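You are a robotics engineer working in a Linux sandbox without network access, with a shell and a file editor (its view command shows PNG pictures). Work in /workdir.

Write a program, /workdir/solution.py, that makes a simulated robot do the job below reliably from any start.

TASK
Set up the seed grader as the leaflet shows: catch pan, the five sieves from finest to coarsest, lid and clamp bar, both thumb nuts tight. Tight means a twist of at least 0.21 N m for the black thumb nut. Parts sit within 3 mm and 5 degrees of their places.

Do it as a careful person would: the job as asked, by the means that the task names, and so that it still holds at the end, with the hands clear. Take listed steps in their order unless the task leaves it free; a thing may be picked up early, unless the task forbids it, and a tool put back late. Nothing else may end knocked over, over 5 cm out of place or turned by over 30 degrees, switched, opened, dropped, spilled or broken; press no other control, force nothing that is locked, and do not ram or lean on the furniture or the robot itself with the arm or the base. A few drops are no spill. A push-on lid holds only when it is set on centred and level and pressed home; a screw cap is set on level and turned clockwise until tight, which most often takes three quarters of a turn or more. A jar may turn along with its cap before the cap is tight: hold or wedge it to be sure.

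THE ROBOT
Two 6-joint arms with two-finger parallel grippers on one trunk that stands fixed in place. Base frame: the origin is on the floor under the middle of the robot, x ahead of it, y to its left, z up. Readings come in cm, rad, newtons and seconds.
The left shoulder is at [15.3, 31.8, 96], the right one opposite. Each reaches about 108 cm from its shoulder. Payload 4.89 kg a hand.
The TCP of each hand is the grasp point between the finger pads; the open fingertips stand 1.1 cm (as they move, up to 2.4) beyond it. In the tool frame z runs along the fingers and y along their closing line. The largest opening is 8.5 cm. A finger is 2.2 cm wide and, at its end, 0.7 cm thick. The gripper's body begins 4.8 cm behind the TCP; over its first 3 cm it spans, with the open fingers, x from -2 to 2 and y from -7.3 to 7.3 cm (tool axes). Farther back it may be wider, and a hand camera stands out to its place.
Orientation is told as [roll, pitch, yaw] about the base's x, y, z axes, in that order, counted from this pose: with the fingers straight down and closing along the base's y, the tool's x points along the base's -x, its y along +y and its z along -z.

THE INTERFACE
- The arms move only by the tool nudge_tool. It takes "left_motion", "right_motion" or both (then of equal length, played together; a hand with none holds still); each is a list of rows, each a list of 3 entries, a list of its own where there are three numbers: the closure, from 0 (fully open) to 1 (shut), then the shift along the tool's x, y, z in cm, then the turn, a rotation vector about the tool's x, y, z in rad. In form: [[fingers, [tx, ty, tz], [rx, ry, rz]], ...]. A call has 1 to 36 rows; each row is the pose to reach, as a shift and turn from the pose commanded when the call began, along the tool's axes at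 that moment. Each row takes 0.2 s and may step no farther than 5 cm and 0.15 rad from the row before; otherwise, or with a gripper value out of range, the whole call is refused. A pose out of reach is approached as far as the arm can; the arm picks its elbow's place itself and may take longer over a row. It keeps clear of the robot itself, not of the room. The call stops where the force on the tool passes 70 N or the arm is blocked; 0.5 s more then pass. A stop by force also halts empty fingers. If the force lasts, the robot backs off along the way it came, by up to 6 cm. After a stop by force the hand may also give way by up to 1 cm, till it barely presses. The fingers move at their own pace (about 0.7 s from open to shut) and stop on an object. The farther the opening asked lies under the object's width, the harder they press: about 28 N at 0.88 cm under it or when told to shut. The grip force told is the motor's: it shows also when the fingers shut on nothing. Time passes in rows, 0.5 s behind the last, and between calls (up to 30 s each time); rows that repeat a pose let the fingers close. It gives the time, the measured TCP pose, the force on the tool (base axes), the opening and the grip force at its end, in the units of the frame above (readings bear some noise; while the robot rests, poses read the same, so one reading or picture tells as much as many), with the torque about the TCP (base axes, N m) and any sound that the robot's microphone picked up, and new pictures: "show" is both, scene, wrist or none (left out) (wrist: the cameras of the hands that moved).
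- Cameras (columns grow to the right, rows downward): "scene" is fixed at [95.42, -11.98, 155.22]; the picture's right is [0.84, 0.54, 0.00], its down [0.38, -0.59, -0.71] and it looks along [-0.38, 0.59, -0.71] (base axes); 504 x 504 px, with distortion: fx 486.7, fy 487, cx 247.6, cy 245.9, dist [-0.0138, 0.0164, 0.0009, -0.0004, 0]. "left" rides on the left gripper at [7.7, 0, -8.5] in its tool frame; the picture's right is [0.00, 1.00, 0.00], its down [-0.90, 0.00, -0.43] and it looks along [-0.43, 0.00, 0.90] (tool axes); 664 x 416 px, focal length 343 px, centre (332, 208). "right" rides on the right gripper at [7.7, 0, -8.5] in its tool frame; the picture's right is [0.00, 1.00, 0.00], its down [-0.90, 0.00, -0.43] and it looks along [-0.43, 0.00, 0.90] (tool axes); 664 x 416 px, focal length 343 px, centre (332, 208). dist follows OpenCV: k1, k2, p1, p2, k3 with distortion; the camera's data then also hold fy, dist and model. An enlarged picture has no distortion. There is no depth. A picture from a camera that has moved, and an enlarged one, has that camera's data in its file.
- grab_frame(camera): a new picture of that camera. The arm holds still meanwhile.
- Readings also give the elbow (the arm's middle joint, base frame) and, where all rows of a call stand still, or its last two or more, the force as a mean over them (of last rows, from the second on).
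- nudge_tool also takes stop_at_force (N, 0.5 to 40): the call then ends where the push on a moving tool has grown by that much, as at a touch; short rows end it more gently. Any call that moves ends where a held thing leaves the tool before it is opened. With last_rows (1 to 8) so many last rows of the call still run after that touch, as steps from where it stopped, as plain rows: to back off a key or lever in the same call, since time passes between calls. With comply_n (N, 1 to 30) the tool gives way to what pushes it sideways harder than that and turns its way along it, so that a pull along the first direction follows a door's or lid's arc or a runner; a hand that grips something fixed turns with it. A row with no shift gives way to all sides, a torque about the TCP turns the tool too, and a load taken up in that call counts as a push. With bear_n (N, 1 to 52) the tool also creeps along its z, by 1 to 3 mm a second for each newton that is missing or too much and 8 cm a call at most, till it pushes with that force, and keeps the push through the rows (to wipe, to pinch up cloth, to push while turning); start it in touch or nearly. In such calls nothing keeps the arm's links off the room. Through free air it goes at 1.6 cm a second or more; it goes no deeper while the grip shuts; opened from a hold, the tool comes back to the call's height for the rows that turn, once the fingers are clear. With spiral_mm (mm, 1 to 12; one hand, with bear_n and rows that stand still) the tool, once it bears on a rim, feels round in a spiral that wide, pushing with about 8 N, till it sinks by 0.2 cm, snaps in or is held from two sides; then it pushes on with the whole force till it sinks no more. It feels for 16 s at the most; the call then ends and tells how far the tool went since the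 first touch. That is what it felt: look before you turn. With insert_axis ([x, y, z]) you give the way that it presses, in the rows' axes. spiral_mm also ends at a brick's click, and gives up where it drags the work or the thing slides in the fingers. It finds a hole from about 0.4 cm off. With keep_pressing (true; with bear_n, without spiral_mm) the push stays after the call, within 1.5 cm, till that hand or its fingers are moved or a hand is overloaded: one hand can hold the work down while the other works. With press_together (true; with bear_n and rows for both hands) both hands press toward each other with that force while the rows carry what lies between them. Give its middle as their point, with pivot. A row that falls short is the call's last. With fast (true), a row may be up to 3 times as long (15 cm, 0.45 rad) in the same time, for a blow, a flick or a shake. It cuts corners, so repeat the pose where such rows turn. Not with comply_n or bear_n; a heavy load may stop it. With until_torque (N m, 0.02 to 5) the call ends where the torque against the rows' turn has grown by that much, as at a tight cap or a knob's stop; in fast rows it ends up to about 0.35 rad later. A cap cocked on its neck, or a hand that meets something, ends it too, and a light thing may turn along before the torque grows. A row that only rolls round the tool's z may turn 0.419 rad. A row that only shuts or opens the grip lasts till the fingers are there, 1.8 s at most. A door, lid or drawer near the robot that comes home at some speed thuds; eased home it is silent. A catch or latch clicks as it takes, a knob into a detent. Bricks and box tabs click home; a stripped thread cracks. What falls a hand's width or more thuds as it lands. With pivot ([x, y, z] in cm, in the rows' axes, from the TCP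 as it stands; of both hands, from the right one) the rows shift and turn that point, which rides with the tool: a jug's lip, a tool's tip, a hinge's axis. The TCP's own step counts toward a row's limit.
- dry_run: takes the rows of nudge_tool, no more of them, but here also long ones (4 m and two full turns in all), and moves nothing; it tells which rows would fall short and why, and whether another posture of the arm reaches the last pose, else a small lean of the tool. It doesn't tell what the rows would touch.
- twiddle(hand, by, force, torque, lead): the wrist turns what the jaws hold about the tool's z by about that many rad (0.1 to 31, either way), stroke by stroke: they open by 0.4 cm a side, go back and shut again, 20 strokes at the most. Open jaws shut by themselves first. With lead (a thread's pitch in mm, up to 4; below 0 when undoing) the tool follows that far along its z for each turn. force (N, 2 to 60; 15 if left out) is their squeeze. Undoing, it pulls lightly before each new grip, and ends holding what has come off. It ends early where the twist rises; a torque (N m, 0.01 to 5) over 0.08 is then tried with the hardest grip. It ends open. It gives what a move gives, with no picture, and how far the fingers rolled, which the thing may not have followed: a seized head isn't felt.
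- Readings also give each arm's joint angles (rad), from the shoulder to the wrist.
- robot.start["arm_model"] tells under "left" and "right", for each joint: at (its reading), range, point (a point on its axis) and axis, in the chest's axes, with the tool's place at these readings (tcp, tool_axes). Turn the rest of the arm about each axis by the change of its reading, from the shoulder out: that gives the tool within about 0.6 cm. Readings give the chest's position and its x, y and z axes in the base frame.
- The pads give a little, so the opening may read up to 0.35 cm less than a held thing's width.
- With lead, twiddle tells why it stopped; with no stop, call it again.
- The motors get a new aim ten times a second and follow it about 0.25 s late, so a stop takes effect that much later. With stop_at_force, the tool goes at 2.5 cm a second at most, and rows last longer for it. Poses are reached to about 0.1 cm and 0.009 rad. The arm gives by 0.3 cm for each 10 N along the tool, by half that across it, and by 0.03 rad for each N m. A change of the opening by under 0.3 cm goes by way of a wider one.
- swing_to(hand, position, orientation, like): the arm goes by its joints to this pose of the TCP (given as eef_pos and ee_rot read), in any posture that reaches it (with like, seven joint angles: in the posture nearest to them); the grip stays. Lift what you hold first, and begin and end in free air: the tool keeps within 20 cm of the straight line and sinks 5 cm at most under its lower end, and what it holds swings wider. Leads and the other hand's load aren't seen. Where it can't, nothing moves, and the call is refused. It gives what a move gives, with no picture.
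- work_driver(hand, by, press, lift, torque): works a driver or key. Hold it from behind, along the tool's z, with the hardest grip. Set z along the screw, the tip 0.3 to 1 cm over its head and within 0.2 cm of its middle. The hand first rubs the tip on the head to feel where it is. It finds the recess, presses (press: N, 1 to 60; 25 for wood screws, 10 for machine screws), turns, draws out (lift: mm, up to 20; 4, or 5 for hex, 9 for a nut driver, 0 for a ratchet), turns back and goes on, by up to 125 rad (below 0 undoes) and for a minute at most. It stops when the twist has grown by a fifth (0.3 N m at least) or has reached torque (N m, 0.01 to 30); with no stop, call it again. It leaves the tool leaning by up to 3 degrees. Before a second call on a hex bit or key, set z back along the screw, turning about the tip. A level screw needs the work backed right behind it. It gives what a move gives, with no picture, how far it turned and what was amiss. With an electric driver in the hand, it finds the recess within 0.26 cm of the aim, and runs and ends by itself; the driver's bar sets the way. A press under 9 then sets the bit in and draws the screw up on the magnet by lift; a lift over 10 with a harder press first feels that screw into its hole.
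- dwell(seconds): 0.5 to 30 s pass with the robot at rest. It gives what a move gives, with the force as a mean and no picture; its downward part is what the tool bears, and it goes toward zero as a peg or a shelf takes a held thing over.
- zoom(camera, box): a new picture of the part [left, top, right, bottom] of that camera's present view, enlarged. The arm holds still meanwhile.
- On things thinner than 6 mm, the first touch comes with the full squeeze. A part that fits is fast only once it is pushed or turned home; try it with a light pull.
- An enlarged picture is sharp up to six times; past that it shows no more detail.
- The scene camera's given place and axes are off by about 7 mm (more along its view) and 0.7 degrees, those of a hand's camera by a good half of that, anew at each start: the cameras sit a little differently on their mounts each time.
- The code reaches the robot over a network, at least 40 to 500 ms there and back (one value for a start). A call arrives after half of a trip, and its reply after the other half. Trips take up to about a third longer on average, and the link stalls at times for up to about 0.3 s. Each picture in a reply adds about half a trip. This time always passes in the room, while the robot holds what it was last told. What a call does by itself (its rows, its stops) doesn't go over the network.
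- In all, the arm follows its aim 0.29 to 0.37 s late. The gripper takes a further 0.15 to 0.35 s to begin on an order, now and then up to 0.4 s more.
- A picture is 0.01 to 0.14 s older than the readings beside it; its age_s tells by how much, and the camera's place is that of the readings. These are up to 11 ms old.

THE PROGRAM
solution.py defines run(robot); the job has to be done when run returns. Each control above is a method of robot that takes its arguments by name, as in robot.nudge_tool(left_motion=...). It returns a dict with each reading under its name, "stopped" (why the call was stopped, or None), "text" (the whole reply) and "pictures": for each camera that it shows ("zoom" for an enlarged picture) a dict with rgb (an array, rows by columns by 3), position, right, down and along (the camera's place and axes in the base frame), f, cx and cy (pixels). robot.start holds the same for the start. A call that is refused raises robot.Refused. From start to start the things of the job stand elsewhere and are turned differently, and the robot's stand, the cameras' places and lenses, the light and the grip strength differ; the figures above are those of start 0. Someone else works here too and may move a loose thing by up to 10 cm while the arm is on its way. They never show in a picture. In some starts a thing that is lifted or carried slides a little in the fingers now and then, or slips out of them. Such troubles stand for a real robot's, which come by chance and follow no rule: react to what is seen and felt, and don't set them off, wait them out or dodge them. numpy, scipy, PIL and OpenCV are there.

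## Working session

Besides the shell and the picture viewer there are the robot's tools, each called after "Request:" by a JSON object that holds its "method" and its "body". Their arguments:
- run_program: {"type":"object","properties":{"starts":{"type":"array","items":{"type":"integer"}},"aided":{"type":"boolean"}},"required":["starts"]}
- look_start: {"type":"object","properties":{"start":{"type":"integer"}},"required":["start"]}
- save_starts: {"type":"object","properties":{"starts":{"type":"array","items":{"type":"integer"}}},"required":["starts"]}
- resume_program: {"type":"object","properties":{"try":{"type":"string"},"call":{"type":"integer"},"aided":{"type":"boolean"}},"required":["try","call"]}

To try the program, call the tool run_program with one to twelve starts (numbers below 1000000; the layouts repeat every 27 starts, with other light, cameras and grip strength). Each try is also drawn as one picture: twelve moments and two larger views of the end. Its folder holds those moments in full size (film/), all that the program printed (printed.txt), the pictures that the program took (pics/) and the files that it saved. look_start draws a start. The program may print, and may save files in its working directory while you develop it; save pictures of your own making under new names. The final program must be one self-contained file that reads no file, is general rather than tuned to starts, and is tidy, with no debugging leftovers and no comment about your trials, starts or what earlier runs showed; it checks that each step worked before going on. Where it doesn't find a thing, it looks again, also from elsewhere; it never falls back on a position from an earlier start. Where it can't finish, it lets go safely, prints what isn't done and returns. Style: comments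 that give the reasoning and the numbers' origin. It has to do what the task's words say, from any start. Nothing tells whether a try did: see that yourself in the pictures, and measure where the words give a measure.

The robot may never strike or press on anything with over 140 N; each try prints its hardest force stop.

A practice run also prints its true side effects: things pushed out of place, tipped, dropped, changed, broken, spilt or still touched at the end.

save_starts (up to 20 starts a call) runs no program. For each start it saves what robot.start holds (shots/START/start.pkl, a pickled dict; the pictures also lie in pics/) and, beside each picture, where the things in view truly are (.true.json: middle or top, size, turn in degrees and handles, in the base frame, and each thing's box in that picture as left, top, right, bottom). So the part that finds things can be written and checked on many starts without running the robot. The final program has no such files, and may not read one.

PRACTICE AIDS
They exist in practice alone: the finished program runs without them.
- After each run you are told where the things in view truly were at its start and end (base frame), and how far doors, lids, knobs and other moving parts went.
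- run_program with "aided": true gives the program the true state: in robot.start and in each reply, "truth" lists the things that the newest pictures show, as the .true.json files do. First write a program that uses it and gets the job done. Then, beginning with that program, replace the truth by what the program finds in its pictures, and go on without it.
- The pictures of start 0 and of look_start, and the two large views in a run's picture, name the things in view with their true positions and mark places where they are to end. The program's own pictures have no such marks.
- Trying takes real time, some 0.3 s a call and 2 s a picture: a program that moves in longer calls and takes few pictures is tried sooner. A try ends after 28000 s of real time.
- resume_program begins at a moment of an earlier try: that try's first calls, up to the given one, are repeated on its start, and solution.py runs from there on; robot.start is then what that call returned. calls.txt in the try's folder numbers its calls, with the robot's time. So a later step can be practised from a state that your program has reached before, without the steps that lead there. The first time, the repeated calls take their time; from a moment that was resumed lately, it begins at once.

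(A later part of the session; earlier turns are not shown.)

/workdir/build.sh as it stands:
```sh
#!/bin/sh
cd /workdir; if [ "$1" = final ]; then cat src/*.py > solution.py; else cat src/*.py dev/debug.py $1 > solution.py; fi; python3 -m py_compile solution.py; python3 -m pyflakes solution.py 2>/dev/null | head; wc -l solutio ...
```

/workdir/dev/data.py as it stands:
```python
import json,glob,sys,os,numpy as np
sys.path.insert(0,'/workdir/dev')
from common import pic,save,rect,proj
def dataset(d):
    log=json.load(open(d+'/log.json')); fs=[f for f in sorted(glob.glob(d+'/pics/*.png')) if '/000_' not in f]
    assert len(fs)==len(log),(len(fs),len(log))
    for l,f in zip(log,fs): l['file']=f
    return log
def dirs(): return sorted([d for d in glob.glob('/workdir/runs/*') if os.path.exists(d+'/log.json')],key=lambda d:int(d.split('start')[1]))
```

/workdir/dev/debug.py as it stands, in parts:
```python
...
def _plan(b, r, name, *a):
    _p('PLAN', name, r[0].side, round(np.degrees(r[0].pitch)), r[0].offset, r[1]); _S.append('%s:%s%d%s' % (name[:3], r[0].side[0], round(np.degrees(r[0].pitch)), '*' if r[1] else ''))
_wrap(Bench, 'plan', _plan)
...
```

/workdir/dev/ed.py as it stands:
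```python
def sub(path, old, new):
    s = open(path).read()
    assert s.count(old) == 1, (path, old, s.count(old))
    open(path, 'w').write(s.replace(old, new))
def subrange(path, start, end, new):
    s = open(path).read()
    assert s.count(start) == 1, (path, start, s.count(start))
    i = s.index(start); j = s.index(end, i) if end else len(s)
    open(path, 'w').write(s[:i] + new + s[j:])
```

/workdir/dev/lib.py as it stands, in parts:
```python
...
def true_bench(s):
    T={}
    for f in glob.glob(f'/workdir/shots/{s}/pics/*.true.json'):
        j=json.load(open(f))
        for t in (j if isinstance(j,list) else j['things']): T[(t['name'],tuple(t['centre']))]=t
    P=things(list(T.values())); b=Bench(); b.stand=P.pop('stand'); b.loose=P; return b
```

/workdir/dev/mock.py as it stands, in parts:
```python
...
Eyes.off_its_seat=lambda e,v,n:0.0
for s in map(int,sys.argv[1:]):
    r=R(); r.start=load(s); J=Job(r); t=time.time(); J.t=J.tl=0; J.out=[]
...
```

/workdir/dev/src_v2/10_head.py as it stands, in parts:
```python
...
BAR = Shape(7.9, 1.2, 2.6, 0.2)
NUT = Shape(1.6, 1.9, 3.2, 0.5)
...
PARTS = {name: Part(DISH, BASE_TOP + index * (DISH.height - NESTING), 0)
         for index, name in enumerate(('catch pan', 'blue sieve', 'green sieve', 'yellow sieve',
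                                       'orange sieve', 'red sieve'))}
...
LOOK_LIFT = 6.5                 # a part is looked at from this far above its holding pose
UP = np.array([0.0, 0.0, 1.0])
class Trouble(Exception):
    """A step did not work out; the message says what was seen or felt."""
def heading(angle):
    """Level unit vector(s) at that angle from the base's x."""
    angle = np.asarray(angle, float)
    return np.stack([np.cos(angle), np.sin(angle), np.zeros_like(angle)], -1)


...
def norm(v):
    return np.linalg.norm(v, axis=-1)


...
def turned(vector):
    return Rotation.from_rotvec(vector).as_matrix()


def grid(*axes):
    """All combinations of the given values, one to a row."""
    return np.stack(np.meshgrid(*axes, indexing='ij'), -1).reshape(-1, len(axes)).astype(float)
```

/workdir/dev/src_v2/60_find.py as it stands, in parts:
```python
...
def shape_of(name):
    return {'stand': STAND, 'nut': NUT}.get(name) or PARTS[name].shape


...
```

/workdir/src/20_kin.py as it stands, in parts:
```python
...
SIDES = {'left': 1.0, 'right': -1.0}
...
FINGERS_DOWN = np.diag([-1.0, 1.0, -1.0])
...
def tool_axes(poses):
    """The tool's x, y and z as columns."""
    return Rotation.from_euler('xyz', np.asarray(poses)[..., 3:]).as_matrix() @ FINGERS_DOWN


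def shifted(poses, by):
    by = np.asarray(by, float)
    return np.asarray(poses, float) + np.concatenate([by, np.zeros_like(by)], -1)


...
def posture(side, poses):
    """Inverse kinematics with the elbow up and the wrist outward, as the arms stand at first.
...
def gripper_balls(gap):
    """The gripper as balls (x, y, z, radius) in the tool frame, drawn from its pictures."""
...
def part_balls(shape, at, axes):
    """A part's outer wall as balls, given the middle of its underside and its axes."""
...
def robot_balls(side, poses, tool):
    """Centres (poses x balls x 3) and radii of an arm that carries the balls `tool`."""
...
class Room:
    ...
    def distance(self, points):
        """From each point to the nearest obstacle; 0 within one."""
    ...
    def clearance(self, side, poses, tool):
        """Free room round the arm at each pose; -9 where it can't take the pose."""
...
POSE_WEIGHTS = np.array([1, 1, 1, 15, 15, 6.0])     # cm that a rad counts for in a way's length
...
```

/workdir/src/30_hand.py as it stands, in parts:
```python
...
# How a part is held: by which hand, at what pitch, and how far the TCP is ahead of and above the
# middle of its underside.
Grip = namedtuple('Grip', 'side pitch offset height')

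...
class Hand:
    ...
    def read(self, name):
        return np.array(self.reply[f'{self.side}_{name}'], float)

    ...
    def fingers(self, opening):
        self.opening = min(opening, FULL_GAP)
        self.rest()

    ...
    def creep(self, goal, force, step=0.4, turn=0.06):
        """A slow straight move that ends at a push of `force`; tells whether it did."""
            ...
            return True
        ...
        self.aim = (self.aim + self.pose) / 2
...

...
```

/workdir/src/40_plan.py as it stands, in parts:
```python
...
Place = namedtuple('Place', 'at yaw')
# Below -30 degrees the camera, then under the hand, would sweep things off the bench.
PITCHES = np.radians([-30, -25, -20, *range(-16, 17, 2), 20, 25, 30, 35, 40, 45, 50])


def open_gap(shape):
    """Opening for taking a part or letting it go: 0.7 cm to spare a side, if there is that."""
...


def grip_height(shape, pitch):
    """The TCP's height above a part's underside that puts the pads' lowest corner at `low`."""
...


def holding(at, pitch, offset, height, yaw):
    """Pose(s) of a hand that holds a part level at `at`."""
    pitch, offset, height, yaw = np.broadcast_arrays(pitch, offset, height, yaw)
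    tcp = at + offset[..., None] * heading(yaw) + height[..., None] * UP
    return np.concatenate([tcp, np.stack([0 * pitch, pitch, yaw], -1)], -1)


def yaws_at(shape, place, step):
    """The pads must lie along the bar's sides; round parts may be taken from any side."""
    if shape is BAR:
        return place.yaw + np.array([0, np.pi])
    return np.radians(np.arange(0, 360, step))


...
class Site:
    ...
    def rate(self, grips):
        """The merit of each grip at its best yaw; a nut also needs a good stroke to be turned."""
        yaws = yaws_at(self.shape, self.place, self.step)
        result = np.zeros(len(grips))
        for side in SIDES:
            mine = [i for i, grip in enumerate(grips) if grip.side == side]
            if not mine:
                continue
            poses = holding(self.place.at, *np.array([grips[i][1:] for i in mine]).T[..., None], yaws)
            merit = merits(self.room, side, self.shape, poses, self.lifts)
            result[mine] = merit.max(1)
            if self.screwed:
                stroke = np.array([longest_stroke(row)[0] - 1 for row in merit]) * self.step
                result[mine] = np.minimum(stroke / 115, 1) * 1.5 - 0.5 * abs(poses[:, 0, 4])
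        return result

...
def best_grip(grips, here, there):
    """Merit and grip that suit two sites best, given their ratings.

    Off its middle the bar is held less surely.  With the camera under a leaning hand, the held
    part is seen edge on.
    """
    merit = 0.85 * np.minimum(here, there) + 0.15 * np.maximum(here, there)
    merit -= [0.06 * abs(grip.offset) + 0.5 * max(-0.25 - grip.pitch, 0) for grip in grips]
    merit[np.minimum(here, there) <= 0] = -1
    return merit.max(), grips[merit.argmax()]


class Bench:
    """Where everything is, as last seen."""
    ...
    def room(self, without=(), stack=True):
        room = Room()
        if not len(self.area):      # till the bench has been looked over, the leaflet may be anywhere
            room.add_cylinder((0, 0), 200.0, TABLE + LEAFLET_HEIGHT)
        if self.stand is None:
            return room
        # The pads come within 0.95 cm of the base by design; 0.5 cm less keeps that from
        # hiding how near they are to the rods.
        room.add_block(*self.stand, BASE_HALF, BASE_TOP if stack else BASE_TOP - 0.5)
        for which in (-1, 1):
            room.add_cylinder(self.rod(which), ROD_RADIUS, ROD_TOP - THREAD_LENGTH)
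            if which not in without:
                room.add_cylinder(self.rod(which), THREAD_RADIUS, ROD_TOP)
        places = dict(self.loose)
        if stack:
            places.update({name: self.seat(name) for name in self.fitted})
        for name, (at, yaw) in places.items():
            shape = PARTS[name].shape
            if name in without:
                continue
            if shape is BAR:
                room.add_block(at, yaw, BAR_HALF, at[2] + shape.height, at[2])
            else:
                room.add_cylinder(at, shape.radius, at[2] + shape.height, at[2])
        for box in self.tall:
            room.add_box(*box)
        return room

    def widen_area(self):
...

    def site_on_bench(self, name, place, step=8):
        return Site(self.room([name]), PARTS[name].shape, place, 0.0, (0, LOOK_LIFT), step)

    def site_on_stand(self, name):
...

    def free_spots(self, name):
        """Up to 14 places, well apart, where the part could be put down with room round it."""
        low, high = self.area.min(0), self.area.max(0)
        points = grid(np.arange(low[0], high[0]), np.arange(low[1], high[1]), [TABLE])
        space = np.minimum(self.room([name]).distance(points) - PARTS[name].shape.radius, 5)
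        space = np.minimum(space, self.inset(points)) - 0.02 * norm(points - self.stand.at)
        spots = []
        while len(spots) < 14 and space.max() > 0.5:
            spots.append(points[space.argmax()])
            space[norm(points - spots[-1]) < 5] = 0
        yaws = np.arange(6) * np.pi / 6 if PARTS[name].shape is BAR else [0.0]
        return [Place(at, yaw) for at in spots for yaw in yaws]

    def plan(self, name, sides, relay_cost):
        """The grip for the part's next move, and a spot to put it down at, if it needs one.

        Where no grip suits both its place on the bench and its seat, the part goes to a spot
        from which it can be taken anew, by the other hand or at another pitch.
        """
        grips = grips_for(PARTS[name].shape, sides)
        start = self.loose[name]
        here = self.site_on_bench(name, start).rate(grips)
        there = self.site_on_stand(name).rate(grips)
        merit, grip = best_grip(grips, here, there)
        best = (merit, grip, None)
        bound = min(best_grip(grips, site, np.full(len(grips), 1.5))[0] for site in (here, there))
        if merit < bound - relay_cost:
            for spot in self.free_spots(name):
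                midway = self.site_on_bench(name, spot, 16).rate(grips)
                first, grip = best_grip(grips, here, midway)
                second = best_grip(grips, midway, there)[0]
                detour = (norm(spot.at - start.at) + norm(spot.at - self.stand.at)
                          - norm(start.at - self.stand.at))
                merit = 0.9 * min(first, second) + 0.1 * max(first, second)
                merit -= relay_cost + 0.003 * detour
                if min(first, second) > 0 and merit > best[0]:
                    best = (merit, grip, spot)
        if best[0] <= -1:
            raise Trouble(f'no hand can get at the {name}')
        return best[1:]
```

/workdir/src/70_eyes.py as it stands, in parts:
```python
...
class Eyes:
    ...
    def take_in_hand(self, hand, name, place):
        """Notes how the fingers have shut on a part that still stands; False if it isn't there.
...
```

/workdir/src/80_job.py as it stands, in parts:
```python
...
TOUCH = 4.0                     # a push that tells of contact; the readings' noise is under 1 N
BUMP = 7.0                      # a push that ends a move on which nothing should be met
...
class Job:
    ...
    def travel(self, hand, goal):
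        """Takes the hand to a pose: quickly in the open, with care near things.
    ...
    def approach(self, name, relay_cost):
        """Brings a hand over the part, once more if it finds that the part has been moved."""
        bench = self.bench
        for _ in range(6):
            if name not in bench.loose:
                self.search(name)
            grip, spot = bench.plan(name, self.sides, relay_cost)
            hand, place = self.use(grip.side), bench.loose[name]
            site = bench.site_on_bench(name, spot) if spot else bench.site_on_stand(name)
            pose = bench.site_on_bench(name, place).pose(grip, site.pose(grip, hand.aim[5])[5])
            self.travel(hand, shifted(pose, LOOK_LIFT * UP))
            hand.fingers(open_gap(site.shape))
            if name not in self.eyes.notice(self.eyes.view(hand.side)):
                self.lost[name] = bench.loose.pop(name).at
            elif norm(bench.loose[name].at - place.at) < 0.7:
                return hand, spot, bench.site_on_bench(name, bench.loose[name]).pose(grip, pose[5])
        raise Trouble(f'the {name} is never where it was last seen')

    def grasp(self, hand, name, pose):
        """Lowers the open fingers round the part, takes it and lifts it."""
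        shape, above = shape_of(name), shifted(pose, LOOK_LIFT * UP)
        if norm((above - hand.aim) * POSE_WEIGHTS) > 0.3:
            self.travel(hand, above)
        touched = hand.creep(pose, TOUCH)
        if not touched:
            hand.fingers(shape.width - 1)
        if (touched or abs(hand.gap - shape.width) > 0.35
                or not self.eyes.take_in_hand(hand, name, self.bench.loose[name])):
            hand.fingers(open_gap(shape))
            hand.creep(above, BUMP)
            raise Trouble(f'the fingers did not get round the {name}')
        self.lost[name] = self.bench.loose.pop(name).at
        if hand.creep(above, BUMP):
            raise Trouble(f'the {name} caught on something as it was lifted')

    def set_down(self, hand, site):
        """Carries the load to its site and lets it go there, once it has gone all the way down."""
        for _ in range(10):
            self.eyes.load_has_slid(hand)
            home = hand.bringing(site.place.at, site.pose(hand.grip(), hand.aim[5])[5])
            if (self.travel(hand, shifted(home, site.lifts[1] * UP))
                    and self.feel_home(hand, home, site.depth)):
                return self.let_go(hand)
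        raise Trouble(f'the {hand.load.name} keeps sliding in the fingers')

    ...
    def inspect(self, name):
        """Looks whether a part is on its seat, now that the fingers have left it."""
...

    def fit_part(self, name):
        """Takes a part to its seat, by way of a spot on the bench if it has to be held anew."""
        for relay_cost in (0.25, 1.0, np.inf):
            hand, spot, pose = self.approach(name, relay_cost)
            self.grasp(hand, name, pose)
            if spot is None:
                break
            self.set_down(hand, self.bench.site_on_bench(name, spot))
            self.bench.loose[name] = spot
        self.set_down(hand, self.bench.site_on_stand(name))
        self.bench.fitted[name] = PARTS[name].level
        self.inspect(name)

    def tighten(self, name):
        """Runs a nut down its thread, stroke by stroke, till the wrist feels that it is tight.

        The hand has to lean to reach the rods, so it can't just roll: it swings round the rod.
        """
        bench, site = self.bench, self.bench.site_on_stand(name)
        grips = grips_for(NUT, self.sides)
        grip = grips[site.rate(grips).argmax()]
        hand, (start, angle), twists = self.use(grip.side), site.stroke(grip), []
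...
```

```bash
cd /workdir && cat > dev/t.py <<'EOF'
from lib import *
b=true_bench(7); b.widen_area(); n='second nut'
for stack in (0,1):
  room=b.room([n])
  for side in SIDES:
    for roll in (0,-10,10,-20,20):
      G=grid(np.radians(np.arange(-50,71,2)),np.radians(np.arange(0,360,2)))
      P=holding(b.loose[n].at,G[:,0],0,grip_height(NUT,G[:,0]),G[:,1]); P[:,3]=np.radians(roll); P[:,2]+=abs(np.sin(P[:,3]))*1.2
      c0=room.clearance(side,P,gripper_balls(4.6)); c1=room.clearance(side,shifted(P,6.5*UP),gripper_balls(4.6))
      out=[]
      for c in (c0,np.minimum(c0,c1)):
        k=c.argmax(); out.append((np.degrees(G[k]).round().tolist(),round(c[k],2),posture(side,P[k]).spare.round(1)))
      print(stack,side,roll,out)
  for k in list(PARTS)[:8]: b.loose.pop(k,None); b.fitted[k]=PARTS[k].level
EOF
python3 dev/t.py | sed 's/np.float64//g; s/array//g'
```

```text
0 left 0 [([-28.0, 320.0], (0.13), ([0.8])), ([-28.0, 320.0], (0.13), ([0.8]))]
0 left -10 [([-26.0, 336.0], (0.91), ([0.5])), ([-28.0, 338.0], (0.86), ([1.2]))]
0 left 10 [([28.0, 150.0], (0.74), ([0.7])), ([28.0, 150.0], (0.74), ([0.7]))]
0 left -20 [([-24.0, 344.0], (1.5), ([0.4])), ([-26.0, 344.0], (1.39), ([0.9]))]
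0 left 20 [([20.0, 178.0], (1.37), ([0.4])), ([22.0, 178.0], (1.11), ([0.9]))]
0 right 0 [([-32.0, 20.0], (0.53), ([4.5])), ([-32.0, 20.0], (0.53), ([4.5]))]
0 right -10 [([22.0, 178.0], (0.53), ([2.3])), ([22.0, 178.0], (0.53), ([2.3]))]
0 right 10 [([-32.0, 2.0], (0.61), ([4.9])), ([-32.0, 2.0], (0.61), ([4.9]))]
0 right -20 [([38.0, 230.0], (0.66), ([0.7])), ([38.0, 230.0], (0.66), ([0.7]))]
0 right 20 [([-34.0, 348.0], (0.13), ([6.1])), ([-34.0, 348.0], (0.13), ([6.1]))]
1 left 0 [([-30.0, 310.0], (-0.2), ([0.8])), ([-30.0, 310.0], (-0.2), ([0.8]))]
1 left -10 [([-32.0, 320.0], (0.49), ([0.9])), ([-32.0, 320.0], (0.49), ([0.9]))]
1 left 10 [([32.0, 140.0], (0.49), ([0.9])), ([32.0, 140.0], (0.49), ([0.9]))]
1 left -20 [([-30.0, 330.0], (1.05), ([0.4])), ([-30.0, 332.0], (1.04), ([0.6]))]
1 left 20 [([30.0, 150.0], (1.05), ([0.4])), ([30.0, 152.0], (1.04), ([0.6]))]
1 right 0 [([-50.0, 82.0], (-0.65), ([0.9])), ([-50.0, 82.0], (-0.65), ([0.9]))]
1 right -10 [([-50.0, 90.0], (-0.65), ([2.1])), ([-50.0, 90.0], (-0.65), ([2.1]))]
1 right 10 [([40.0, 270.0], (-0.65), ([1.7])), ([40.0, 270.0], (-0.65), ([1.7]))]
1 right -20 [([38.0, 224.0], (-0.46), ([1.9])), ([38.0, 224.0], (-0.46), ([1.9]))]
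1 right 20 [([-36.0, 48.0], (-0.47), ([0.6])), ([-36.0, 48.0], (-0.47), ([0.6]))]
```

View /workdir/shots/7/pics/000_scene.png

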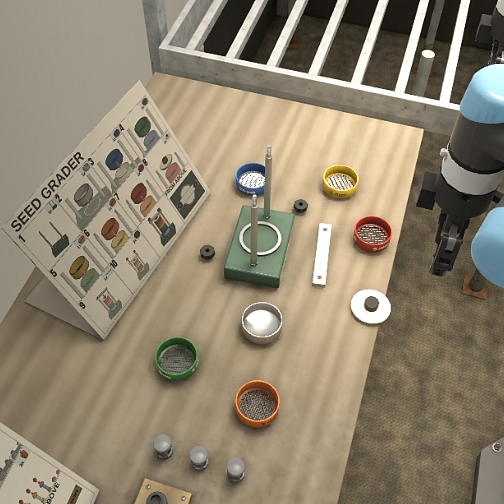

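```bash
cd /workdir && cat > dev/t.py <<'EOF'
from lib import *
def canted(poses, at, angle):
    turn = turned(angle * heading(poses[..., 5]))
    tcp = at + abs(angle) * UP + (turn @ (poses[..., :3] - at)[..., None])[..., 0]
    return np.concatenate([tcp, Rotation.from_matrix(turn @ tool_axes(poses) @ FINGERS_DOWN).as_euler('xyz')], -1)
b=true_bench(7); b.widen_area(); n='second nut'
for stack in (0,1):
  room=b.room([n])
  for side in ['left']:
    for roll in (-8,8,-12,12,-16,16):
     for off in (0,1):
      G=grid(PITCHES,np.radians(np.arange(0,360,2)))
      P=canted(holding(b.loose[n].at,G[:,0],off*1.3*np.sin(G[:,0]),grip_height(NUT,G[:,0]),G[:,1]),b.loose[n].at,np.radians(roll))
      c=np.minimum(room.clearance(side,P,gripper_balls(4.6)),room.clearance(side,shifted(P,6.5*UP),gripper_balls(4.6)))
      k=c.argmax(); C,r=robot_balls(side,P[k],gripper_balls(4.6)); d=room.distance(C)[0]-r; i=d.argmin()
      print(stack,side,roll,off,np.degrees(G[k]).round().tolist(),round(c[k],2),posture(side,P[k]).spare.round(1),'ball',(C[0,i]-P[k,:3])@tool_axes(P[k]),r[i],round(d[i],2),C[0,i],'low',(C[0,:,2]-r).min().round(2))
  for k in list(PARTS)[:9]: b.loose.pop(k,None); b.fitted[k]=PARTS[k].level
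b=true_bench(18); n='clamp bar'
for k in list(PARTS)[:7]: b.loose.pop(k,None); b.fitted[k]=PARTS[k].level
for al in (-6,6,-6.5,6.5):
    g=[Grip(s,p,al+1.3*np.sin(p),grip_height(BAR,p)) for s in SIDES for p in PITCHES]; r=b.site_on_bench(n,b.loose[n]).rate(g)
    print(al,[(x.side[0],round(np.degrees(x.pitch)),round(h,2)) for x,h in zip(g,r) if h>0])
EOF
python3 dev/t.py | sed 's/np.float64//g; s/array//g'
```

```text
0 left -8 0 [-30.0, 332.0] 0.94 [1.5] ball [ 1.35 -3.05 -2.23] 0.65 0.94 [94.25 -3.97 78.78] low 74.46
0 left -8 1 [-25.0, 334.0] 0.7 [0.7] ball [ 1.35 -3.05 -2.23] 0.65 0.7 [93.91 -3.87 79.  ] low 74.47
0 left 8 0 [30.0, 146.0] 0.87 [1.2] ball [-1.35  3.05 -2.23] 0.65 0.87 [94.15 -3.64 78.78] low 74.46
0 left 8 1 [30.0, 136.0] 0.44 [0.9] ball [-1.35  3.05 -2.23] 0.65 0.44 [93.6  -2.61 78.78] low 74.46
0 left -12 0 [-30.0, 336.0] 1.22 [1.7] ball [ 1.35 -3.05 -2.23] 0.65 1.22 [94.46 -3.89 79.01] low 74.34
0 left -12 1 [-25.0, 338.0] 1.0 [1.] ball [ 1.35 -3.05 -2.23] 0.65 1.0 [94.11 -3.79 79.22] low 74.34
0 left 12 0 [30.0, 146.0] 1.14 [0.9] ball [-1.35  3.05 -2.23] 0.65 1.14 [94.33 -3.36 79.01] low 74.34
0 left 12 1 [30.0, 138.0] 0.74 [0.6] ball [-1.35  3.05 -2.23] 0.65 0.74 [93.82 -2.5  79.01] low 74.34
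0 left -16 0 [-25.0, 338.0] 1.66 [0.5] ball [ 8.1 -0.5 -9.9] 1.9 1.66 [87.42  3.16 82.66] low 74.22
0 left -16 1 [-25.0, 340.0] 1.25 [1.2] ball [ 1.35 -3.05 -2.23] 0.65 1.25 [94.27 -3.57 79.42] low 74.22
0 left 16 0 [35.0, 136.0] 1.28 [0.6] ball [-1.35  3.05 -2.23] 0.65 1.28 [94.42 -2.56 78.98] low 74.2
0 left 16 1 [30.0, 140.0] 1.02 [0.4] ball [-1.35  3.05 -2.23] 0.65 1.02 [94.02 -2.36 79.22] low 74.21
1 left -8 0 [-30.0, 318.0] 0.6 [0.5] ball [ 0.8  -6.13 -7.49] 0.65 0.6 [90.88 -3.5  84.  ] low 74.46
1 left -8 1 [-30.0, 316.0] 0.44 [0.9] ball [ 1.35 -3.05 -2.23] 0.65 0.44 [93.6  -2.61 78.78] low 74.46
1 left 8 0 [30.0, 138.0] 0.6 [0.5] ball [-0.8   6.13 -7.49] 0.65 0.6 [90.88 -3.5  84.  ] low 74.46
1 left 8 1 [30.0, 136.0] 0.44 [0.9] ball [-1.35  3.05 -2.23] 0.65 0.44 [93.6  -2.61 78.78] low 74.46
1 left -12 0 [-30.0, 322.0] 1.02 [0.5] ball [ 0.8  -6.13 -7.49] 0.65 1.02 [91.37 -3.4  84.38] low 74.34
1 left -12 1 [-30.0, 318.0] 0.74 [0.6] ball [ 1.35 -3.05 -2.23] 0.65 0.74 [93.82 -2.5  79.01] low 74.34
1 left 12 0 [30.0, 142.0] 1.02 [0.5] ball [-0.8   6.13 -7.49] 0.65 1.02 [91.37 -3.4  84.38] low 74.34
1 left 12 1 [30.0, 138.0] 0.74 [0.6] ball [-1.35  3.05 -2.23] 0.65 0.74 [93.82 -2.5  79.01] low 74.34
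1 left -16 0 [-25.0, 338.0] 1.42 [0.5] ball [ 0.8  -6.13 -7.49] 0.65 1.42 [92.56 -4.49 85.08] low 74.22
1 left -16 1 [-25.0, 334.0] 1.19 [0.6] ball [ 0.8  -6.13 -7.49] 0.65 1.19 [91.97 -3.9  85.08] low 74.22
1 left 16 0 [35.0, 136.0] 1.28 [0.6] ball [-1.35  3.05 -2.23] 0.65 1.28 [94.42 -2.56 78.98] low 74.2
1 left 16 1 [30.0, 140.0] 1.02 [0.4] ball [-1.35  3.05 -2.23] 0.65 1.02 [94.02 -2.36 79.22] low 74.21
-6 []
6 []
-6.5 []
6.5 []
```

```bash
cd /workdir && cat > dev/t.py <<'EOF'
from lib import *
def canted(poses, at, angle):
    turn = turned(angle * heading(poses[..., 5]))
    tcp = at + 1.7*abs(angle) * UP + (turn @ (poses[..., :3] - at)[..., None])[..., 0]
    return np.concatenate([tcp, Rotation.from_matrix(turn @ tool_axes(poses) @ FINGERS_DOWN).as_euler('xyz')], -1)
b=true_bench(18); n='clamp bar'
for k in list(PARTS)[:7]: b.loose.pop(k,None); b.fitted[k]=PARTS[k].level
room=b.room([n]); pl=b.loose[n]
for gap in (4.0,3.4):
 for roll in (0,8,12):
  for al in (0,3,6,7):
    best=(-9,)
    for side in SIDES:
     for sg in (-1,1):
      G=grid(np.radians(np.arange(-30,66,5)),pl.yaw+np.array([0,np.pi]),[al,-al])
      P=canted(holding(pl.at,G[:,0],G[:,2]+1.3*np.sin(G[:,0]),grip_height(BAR,G[:,0]),G[:,1]),pl.at,sg*np.radians(roll))
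      c=np.minimum(room.clearance(side,P,gripper_balls(gap)),room.clearance(side,shifted(P,6.5*UP),gripper_balls(gap)))
      k=c.argmax(); C,r=robot_balls(side,P[k],gripper_balls(gap)); d=room.distance(C)[0]-r; i=d.argmin()
      best=max(best,(round(c[k],2),side,np.degrees(G[k,:2]).round().tolist(),G[k,2],'ball',str((C[0,i]-P[k,:3])@tool_axes(P[k])),r[i],round(d[i],2),str((C[0,i]-b.stand.at)@turned(b.stand.yaw*UP)),'low',(C[0,:,2]-r).min().round(2)))
    print(gap,roll,al,*best)
EOF
python3 dev/t.py | sed 's/np.float64//g; s/array//g'
```

```text
4.0 0 0 -4.91 right [0.0, -90.0] 0.0 ball [-15.62  -5.98 -24.2 ] 5.2 -4.91 [ 17.75 -14.27  26.79] low 74.33
4.0 0 3 -4.91 right [0.0, -90.0] 3.0 ball [-15.39  -6.53 -24.2 ] 5.2 -4.91 [ 20.56 -14.63  26.79] low 74.33
4.0 0 6 -4.91 right [0.0, -90.0] 6.0 ball [-15.14  -7.1  -24.2 ] 5.2 -4.91 [ 23.34 -15.    26.79] low 74.33
4.0 0 7 -4.91 right [0.0, -90.0] 7.0 ball [-15.05  -7.28 -24.2 ] 5.2 -4.91 [ 24.26 -15.13  26.79] low 74.33
4.0 8 0 -5.04 left [5.0, 90.0] 0.0 ball [  0.38  -0.92 -24.2 ] 5.2 -5.04 [-0.4  -4.89 26.66] low 74.25
4.0 8 3 -5.05 left [5.0, 90.0] 3.0 ball [  0.35  -0.94 -24.2 ] 5.2 -5.05 [-3.42 -5.09 26.65] low 74.25
4.0 8 6 -5.05 right [5.0, -90.0] -6.0 ball [  0.3    0.95 -24.2 ] 5.2 -5.05 [-2.63 -5.02 26.65] low 74.25
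4.0 8 7 -5.05 right [5.0, -90.0] -7.0 ball [  0.31   0.95 -24.2 ] 5.2 -5.05 [-3.64 -5.1  26.65] low 74.25
4.0 12 0 -5.2 right [-30.0, 90.0] 0.0 ball [ 10.9   11.93 -35.5 ] 5.2 -5.2 [ 30.75 -24.92  25.31] low 74.22
4.0 12 3 -5.2 right [-30.0, 90.0] 3.0 ball [ 11.54  11.4  -35.4 ] 5.2 -5.2 [ 28.22 -24.48  25.02] low 74.22
4.0 12 6 -5.2 right [-30.0, -90.0] 6.0 ball [-16.5   -6.47 -18.46] 5.2 -5.2 [ 12.97 -20.58  25.41] low 74.22
4.0 12 7 -5.2 right [-30.0, -90.0] 7.0 ball [-16.42  -6.65 -18.51] 5.2 -5.2 [ 13.89 -20.7   25.37] low 74.22
3.4 0 0 -4.91 right [0.0, -90.0] 0.0 ball [-15.62  -5.98 -24.2 ] 5.2 -4.91 [ 17.75 -14.27  26.79] low 74.27
3.4 0 3 -4.91 right [0.0, -90.0] 3.0 ball [-15.39  -6.53 -24.2 ] 5.2 -4.91 [ 20.56 -14.63  26.79] low 74.27
3.4 0 6 -4.91 right [0.0, -90.0] 6.0 ball [-15.14  -7.1  -24.2 ] 5.2 -4.91 [ 23.34 -15.    26.79] low 74.27
3.4 0 7 -4.91 right [0.0, -90.0] 7.0 ball [-15.05  -7.28 -24.2 ] 5.2 -4.91 [ 24.26 -15.13  26.79] low 74.27
3.4 8 0 -5.04 left [5.0, 90.0] 0.0 ball [  0.38  -0.92 -24.2 ] 5.2 -5.04 [-0.4  -4.89 26.66] low 74.23
3.4 8 3 -5.05 left [5.0, 90.0] 3.0 ball [  0.35  -0.94 -24.2 ] 5.2 -5.05 [-3.42 -5.09 26.65] low 74.23
3.4 8 6 -5.05 right [5.0, -90.0] -6.0 ball [  0.3    0.95 -24.2 ] 5.2 -5.05 [-2.63 -5.02 26.65] low 74.23
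3.4 8 7 -5.05 right [5.0, -90.0] -7.0 ball [  0.31   0.95 -24.2 ] 5.2 -5.05 [-3.64 -5.1  26.65] low 74.23
3.4 12 0 -5.2 right [-30.0, 90.0] 0.0 ball [ 10.9   11.93 -35.5 ] 5.2 -5.2 [ 30.75 -24.92  25.31] low 74.23
3.4 12 3 -5.2 right [-30.0, 90.0] 3.0 ball [ 11.54  11.4  -35.4 ] 5.2 -5.2 [ 28.22 -24.48  25.02] low 74.23
3.4 12 6 -5.2 right [-30.0, -90.0] 6.0 ball [-16.5   -6.47 -18.46] 5.2 -5.2 [ 12.97 -20.58  25.41] low 74.23
3.4 12 7 -5.2 right [-30.0, -90.0] 7.0 ball [-16.42  -6.65 -18.51] 5.2 -5.2 [ 13.89 -20.7   25.37] low 74.23
```

View /workdir/shots/18/pics/000_scene.png

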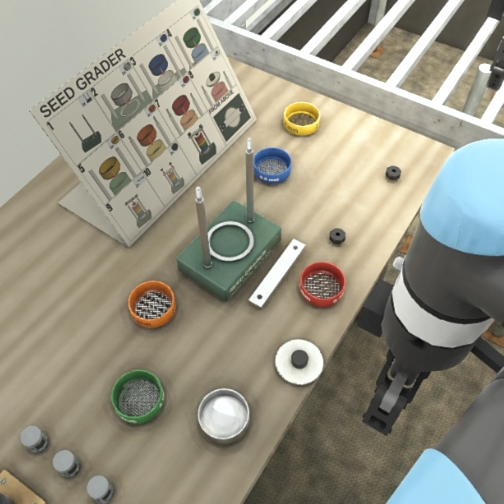

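```bash
cd /workdir && sed -i "s/b=true_bench(18); n=/b=true_bench(18); b.widen_area(); n=/" dev/t.py && python3 dev/t.py | sed 's/np.float64//g; s/array//g; s/  */ /g'
```

```text
4.0 0 0 -0.35 right [-30.0, -90.0] 0.0 ball [-0.4 3.9 -0.64] 0.35 -0.35 [ 0.87 -5.55 3.5 ] low 74.37
4.0 0 3 -0.35 right [-30.0, -90.0] -3.0 ball [-0.4 4.2 -1.27] 0.35 -0.35 [-2.46 -5.49 4.05] low 74.37
4.0 0 6 -0.35 right [-30.0, 90.0] -6.0 ball [-0.4 -3.3 0.63] 0.35 -0.35 [ 7.51 -5.69 2.41] low 74.37
4.0 0 7 -0.16 right [45.0, -90.0] 7.0 ball [0.4 3. 1.26] 0.35 -0.16 [ 8.28 -5.94 1.96] low 74.33
4.0 8 0 -0.06 right [15.0, 90.0] 0.0 ball [ 0.4 -3.9 -0.64] 0.35 -0.06 [ 1.41 -6.04 4.23] low 74.27
4.0 8 3 0.08 right [10.0, 90.0] 3.0 ball [-0.4 -4.2 -1.27] 0.35 0.08 [-2.32 -6.06 4.69] low 74.26
4.0 8 6 0.25 right [10.0, 90.0] 6.0 ball [-0.4 -4.2 -1.27] 0.35 0.25 [-5.32 -6.27 4.69] low 74.26
4.0 8 7 0.31 right [15.0, 90.0] 7.0 ball [-0.4 -4.2 -1.27] 0.35 0.31 [-6.53 -6.35 4.67] low 74.27
4.0 12 0 0.24 right [20.0, 90.0] 0.0 ball [-0.4 -3.9 -0.64] 0.35 0.24 [ 0.5 -6.34 4.34] low 74.22
4.0 12 3 0.45 right [20.0, 90.0] 3.0 ball [-0.4 -3.9 -0.64] 0.35 0.45 [-2.49 -6.55 4.34] low 74.22
4.0 12 6 0.66 right [20.0, 90.0] 6.0 ball [-0.4 -3.9 -0.64] 0.35 0.66 [-5.48 -6.76 4.34] low 74.22
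4.0 12 7 0.73 right [20.0, 90.0] 7.0 ball [-0.4 -3.9 -0.64] 0.35 0.73 [-6.48 -6.83 4.34] low 74.22
3.4 0 0 -0.35 right [-30.0, -90.0] 0.0 ball [-0.4 3.9 -1.21] 0.35 -0.35 [ 0.58 -5.57 3.99] low 74.31
3.4 0 3 -0.35 right [-30.0, -90.0] -3.0 ball [ 0.4 4.2 -1.84] 0.35 -0.35 [-3.44 -5.55 4.14] low 74.31
3.4 0 6 -0.29 right [-5.0, -90.0] -6.0 ball [ 0.4 4.2 -1.84] 0.35 -0.29 [-5.19 -5.68 4.46] low 74.28
3.4 0 7 0.09 right [65.0, -90.0] 7.0 ball [0.4 3. 0.69] 0.35 0.09 [ 8.91 -5.89 2.14] low 74.21
3.4 8 0 0.08 right [15.0, 90.0] 0.0 ball [-0.4 -3.9 -1.21] 0.35 0.08 [ 0.5 -6.15 4.56] low 74.25
3.4 8 3 0.28 right [15.0, 90.0] 3.0 ball [-0.4 -3.9 -1.21] 0.35 0.28 [-2.5 -6.36 4.56] low 74.25
3.4 8 6 0.48 right [15.0, 90.0] 6.0 ball [-0.4 -3.9 -1.21] 0.35 0.48 [-5.49 -6.57 4.56] low 74.25
3.4 8 7 0.55 right [15.0, 90.0] 7.0 ball [-0.4 -3.9 -1.21] 0.35 0.55 [-6.49 -6.64 4.56] low 74.25
3.4 12 0 0.5 right [15.0, 90.0] 0.0 ball [ 0.4 -3.6 -0.57] 0.35 0.5 [ 1.47 -6.6 4.44] low 74.22
3.4 12 3 0.7 right [15.0, 90.0] 3.0 ball [-0.4 -3.9 -1.21] 0.35 0.7 [-2.48 -6.67 4.9 ] low 74.22
3.4 12 6 0.88 right [15.0, 90.0] 6.0 ball [-0.4 -3.9 -1.21] 0.35 0.88 [-5.47 -6.88 4.9 ] low 74.22
3.4 12 7 0.95 right [15.0, 90.0] 7.0 ball [-0.4 -3.9 -1.21] 0.35 0.95 [-6.47 -6.95 4.9 ] low 74.22
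```

```bash
cd /workdir && python3 - <<'EOF'
exec(open('dev/ed.py').read())
p='src/30_hand.py'
sub(p, '''# middle of its underside.
Grip = namedtuple('Grip', 'side pitch offset height')''', '''# middle of its underside.  A cant leans the hand sideways too, pads and all.
Grip = namedtuple('Grip', 'side pitch offset height cant', defaults=[0.0])''')
p='src/40_plan.py'
subrange(p, 'def holding(', 'def yaws_at(', '''def holding(at, pitch, offset, height, cant, yaw):
    """Poses of a hand that holds a part level at `at`."""
    pitch, offset, height, cant, yaw = np.broadcast_arrays(pitch, offset, height, cant, yaw)
    up = np.cos(cant)[..., None] * UP + np.sin(cant)[..., None] * heading(yaw - np.pi / 2)
    tcp = at + offset[..., None] * heading(yaw) + height[..., None] * up
    turns = Rotation.from_euler('yxz', np.stack([pitch, cant, yaw], -1).reshape(-1, 3))
    return np.concatenate([tcp, turns.as_euler('xyz').reshape(tcp.shape)], -1)


''')
sub(p, '''PITCHES = np.radians([-30, -25, -20, *range(-16, 17, 2), 20, 25, 30, 35, 40, 45, 50])
''', '''PITCHES = np.radians([-30, -25, -20, *range(-16, 17, 2), 20, 25, 30, 35, 40, 45, 50])
CANT = 0.21                     # at more, the higher pad would pass over the 1.2 cm bar
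''')
sub(p, '''            poses = holding(self.place.at, *np.array([grips[i][1:] for i in mine]).T[..., None], yaws)
''', '''            numbers = np.array([grips[i][1:] for i in mine])
            poses = holding(self.place.at, *numbers.T[..., None], yaws)
''')
sub(p, "    merit[np.minimum(here, there) <= 0] = -1\n", "    merit[np.minimum(here, there) <= 0] = -np.inf\n")
sub(p, "        if best[0] <= -1:\n", "        if best[0] == -np.inf:\n")
sub(p, "def site_on_bench(self, name, place, step=8):", "def site_on_bench(self, name, place, step=4):")
sub(p, '''        here = self.site_on_bench(name, start).rate(grips)
''', '''        here = self.site_on_bench(name, start).rate(grips)
        drag = here.max() < 0.4 and self.plan_drag(name, grips, max(here.max(), 0))
        if drag:
            return drag
''')
sub(p, '''    def plan(self, name''', '''    def plan_drag(self, name, grips, least):
        """A canted grip and a spot to drag the part to, both of more merit than `least`, or None.

        Close beside or behind the stand only a canted hand has room.  Its hold is too poor for
        lifting, but 6 cm along the bench bring the part out into the open.
        """
        shape, (at, yaw) = PARTS[name].shape, self.loose[name]
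        site = self.site_on_bench(name, self.loose[name], 2)
        # The cant brings the lower fingertip 0.4 cm down; a dragged bar may be held at its end.
        canted = [Grip(side, pitch, 2 * offset, height + max(0.6 - shape.low, 0.15), cant)
                  for side, pitch, offset, height, _ in grips for cant in (-CANT, CANT)]
        merit = site.rate(canted)
        if merit.max() <= least:
            return None
        grip, best = canted[merit.argmax()], None
        pose, wall = site.pose(grip, 0.0), part_balls(shape, at, turned(yaw * UP))[:, :3]
        for way in heading(np.arange(12) * np.pi / 6):
            shifts = np.arange(7)[:, None] * way
            rooms = (site.room.distance(wall + shifts[:, None]).min(1),
                     site.room.clearance(grip.side, shifted(pose, shifts),
                                         gripper_balls(open_gap(shape))))
            if all(room.min() > min(room[0] - 0.05, 1.0) for room in rooms):
                spot = Place(at + shifts[-1], yaw)
                merit = self.site_on_bench(name, spot, 16).rate(grips).max()
                if merit > least:
                    least, best = merit, (grip, spot)
        return best

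    def plan(self, name''')
sub(p, '''        if not len(self.area):      # till the bench has been looked over, the leaflet may be anywhere
''', '''        if not len(self.area):      # before the first look the leaflet may be anywhere
''')
p='src/80_job.py'
sub(p, '''                return hand, spot, bench.site_on_bench(name, bench.loose[name]).pose(grip, pose[5])
''', '''                return grip, spot, bench.site_on_bench(name, bench.loose[name]).pose(grip, pose[5])
''')
subrange(p, '    def grasp(', '    def set_down(', '''    def shut_on(self, hand, name, pose):
        """Lowers the open fingers round the part and shuts them; tells whether they have it."""
        width, above = shape_of(name).width, shifted(pose, LOOK_LIFT * UP)
        if norm((above - hand.aim) * POSE_WEIGHTS) > 0.3:
            self.travel(hand, above)
        if hand.creep(pose, TOUCH):
            return False
        hand.fingers(width - 1)
        return abs(hand.gap - width) < 0.35

    def grasp(self, hand, name, pose):
        """Takes the part and lifts it."""
        if (self.shut_on(hand, name, pose)
                and self.eyes.take_in_hand(hand, name, self.bench.loose[name])):
            self.lost[name] = self.bench.loose.pop(name).at
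        else:
            hand.fingers(open_gap(shape_of(name)))
        if hand.creep(shifted(pose, LOOK_LIFT * UP), BUMP):
            raise Trouble(f'the hand caught on something as it rose from the {name}\\'s place')
        if not hand.load:
            raise Trouble(f'the fingers did not get round the {name}')

    def drag(self, hand, name, pose, spot):
        """Draws the part along the bench to the spot; the next look shows if it came along."""
        held = (self.shut_on(hand, name, pose)
                and not hand.creep(shifted(pose, spot.at - self.bench.loose[name].at), BUMP))
        hand.fingers(open_gap(shape_of(name)))
        hand.creep(shifted(hand.aim, LOOK_LIFT * UP), BUMP)
        if not held:
            raise Trouble(f'the {name} could not be drawn into the open')

''')
subrange(p, '    def fit_part(', '    def tighten(', '''    def fit_part(self, name):
        """Takes a part to its seat, by way of spots on the bench if it has to be held anew."""
        bench = self.bench
        for relay_cost in (0.25, 0.6, 1.0, 2.0):
            grip, spot, pose = self.approach(name, relay_cost)
            hand = self.hands[grip.side]
            if grip.cant:
                self.drag(hand, name, pose, spot)
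            else:
                self.grasp(hand, name, pose)
                self.set_down(hand, bench.site_for(name, spot))
            if spot is None:
                bench.fitted[name] = PARTS[name].level
                return self.inspect(name)
            bench.loose[name] = spot
        raise Trouble(f'no grip on the {name} suits its seat')

''')
sub(p, "site = bench.site_on_bench(name, spot) if spot else bench.site_on_stand(name)", "site = bench.site_for(name, spot)")
sub('src/40_plan.py', '''    def free_spots(''', '''    def site_for(self, name, spot):
        return self.site_on_bench(name, spot) if spot else self.site_on_stand(name)

    def free_spots(''')
sub('dev/debug.py', "r[0].offset, r[1]);", "r[0].offset, r[0].cant, r[1]);")
sub('dev/debug.py', "'*' if r[1] else ''", "'~' if r[0].cant else '*' if r[1] else ''")
EOF
cat >> dev/mock.py <<'EOF'
EOF
python3 - <<'EOF'
s=open('/workdir/dev/mock.py').read()
s=s.replace("for s in map(int,sys.argv[1:]):","""_pd=Bench.plan_drag
def pd(b,n,g,l):
    r=_pd(b,n,g,l); print('DRAG',n,b.loose[n],r); return r
Bench.plan_drag=pd
for s in map(int,sys.argv[1:]):""")
open('/workdir/dev/mock.py','w').write(s)
EOF
./build.sh; python3 dev/mock.py 7 18 16 | sed 's/np.float64//g; s/array//g; s/  */ /g'
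```

```text
1852 solution.py
DRAG second nut Place(at=([97.4, -2.9, 74. ]), yaw=(-3.001966313430247)) (Grip(side='left', pitch=(-0.5235987755982988), offset=0.0, height=(3.157557871996111), cant=-0.21), Place(at=([97.4, 3.1, 74. ]), yaw=(-3.001966313430247)))
7 cpu 7 t 1061 cat14/36s blu14/24s gre14/40s yel15/23s ora6/35s red6/15s lid4/16s cla6/18s fir4/14s sec4/18s
DRAG clamp bar Place(at=([80.5, -7. , 74. ]), yaw=(-1.5707963267948966)) (Grip(side='right', pitch=(0.24434609527920614), offset=6.0, height=(3.1522020611661836), cant=-0.21), Place(at=([74.5, -7. , 74. ]), yaw=(-1.5707963267948966)))
18 cpu 6 t 1051 cat23/30s blu14/24s gre11/39s yel7/21s ora6/35s red5/16s lid4/16s cla6/18s fir4/15s sec4/16s
16 cpu 5 t 1032 cat11/40s blu3/20s gre8/36s yel8/20s ora7/16s red5/16s lid7/19s cla6/18s fir4/17s sec4/16s
```

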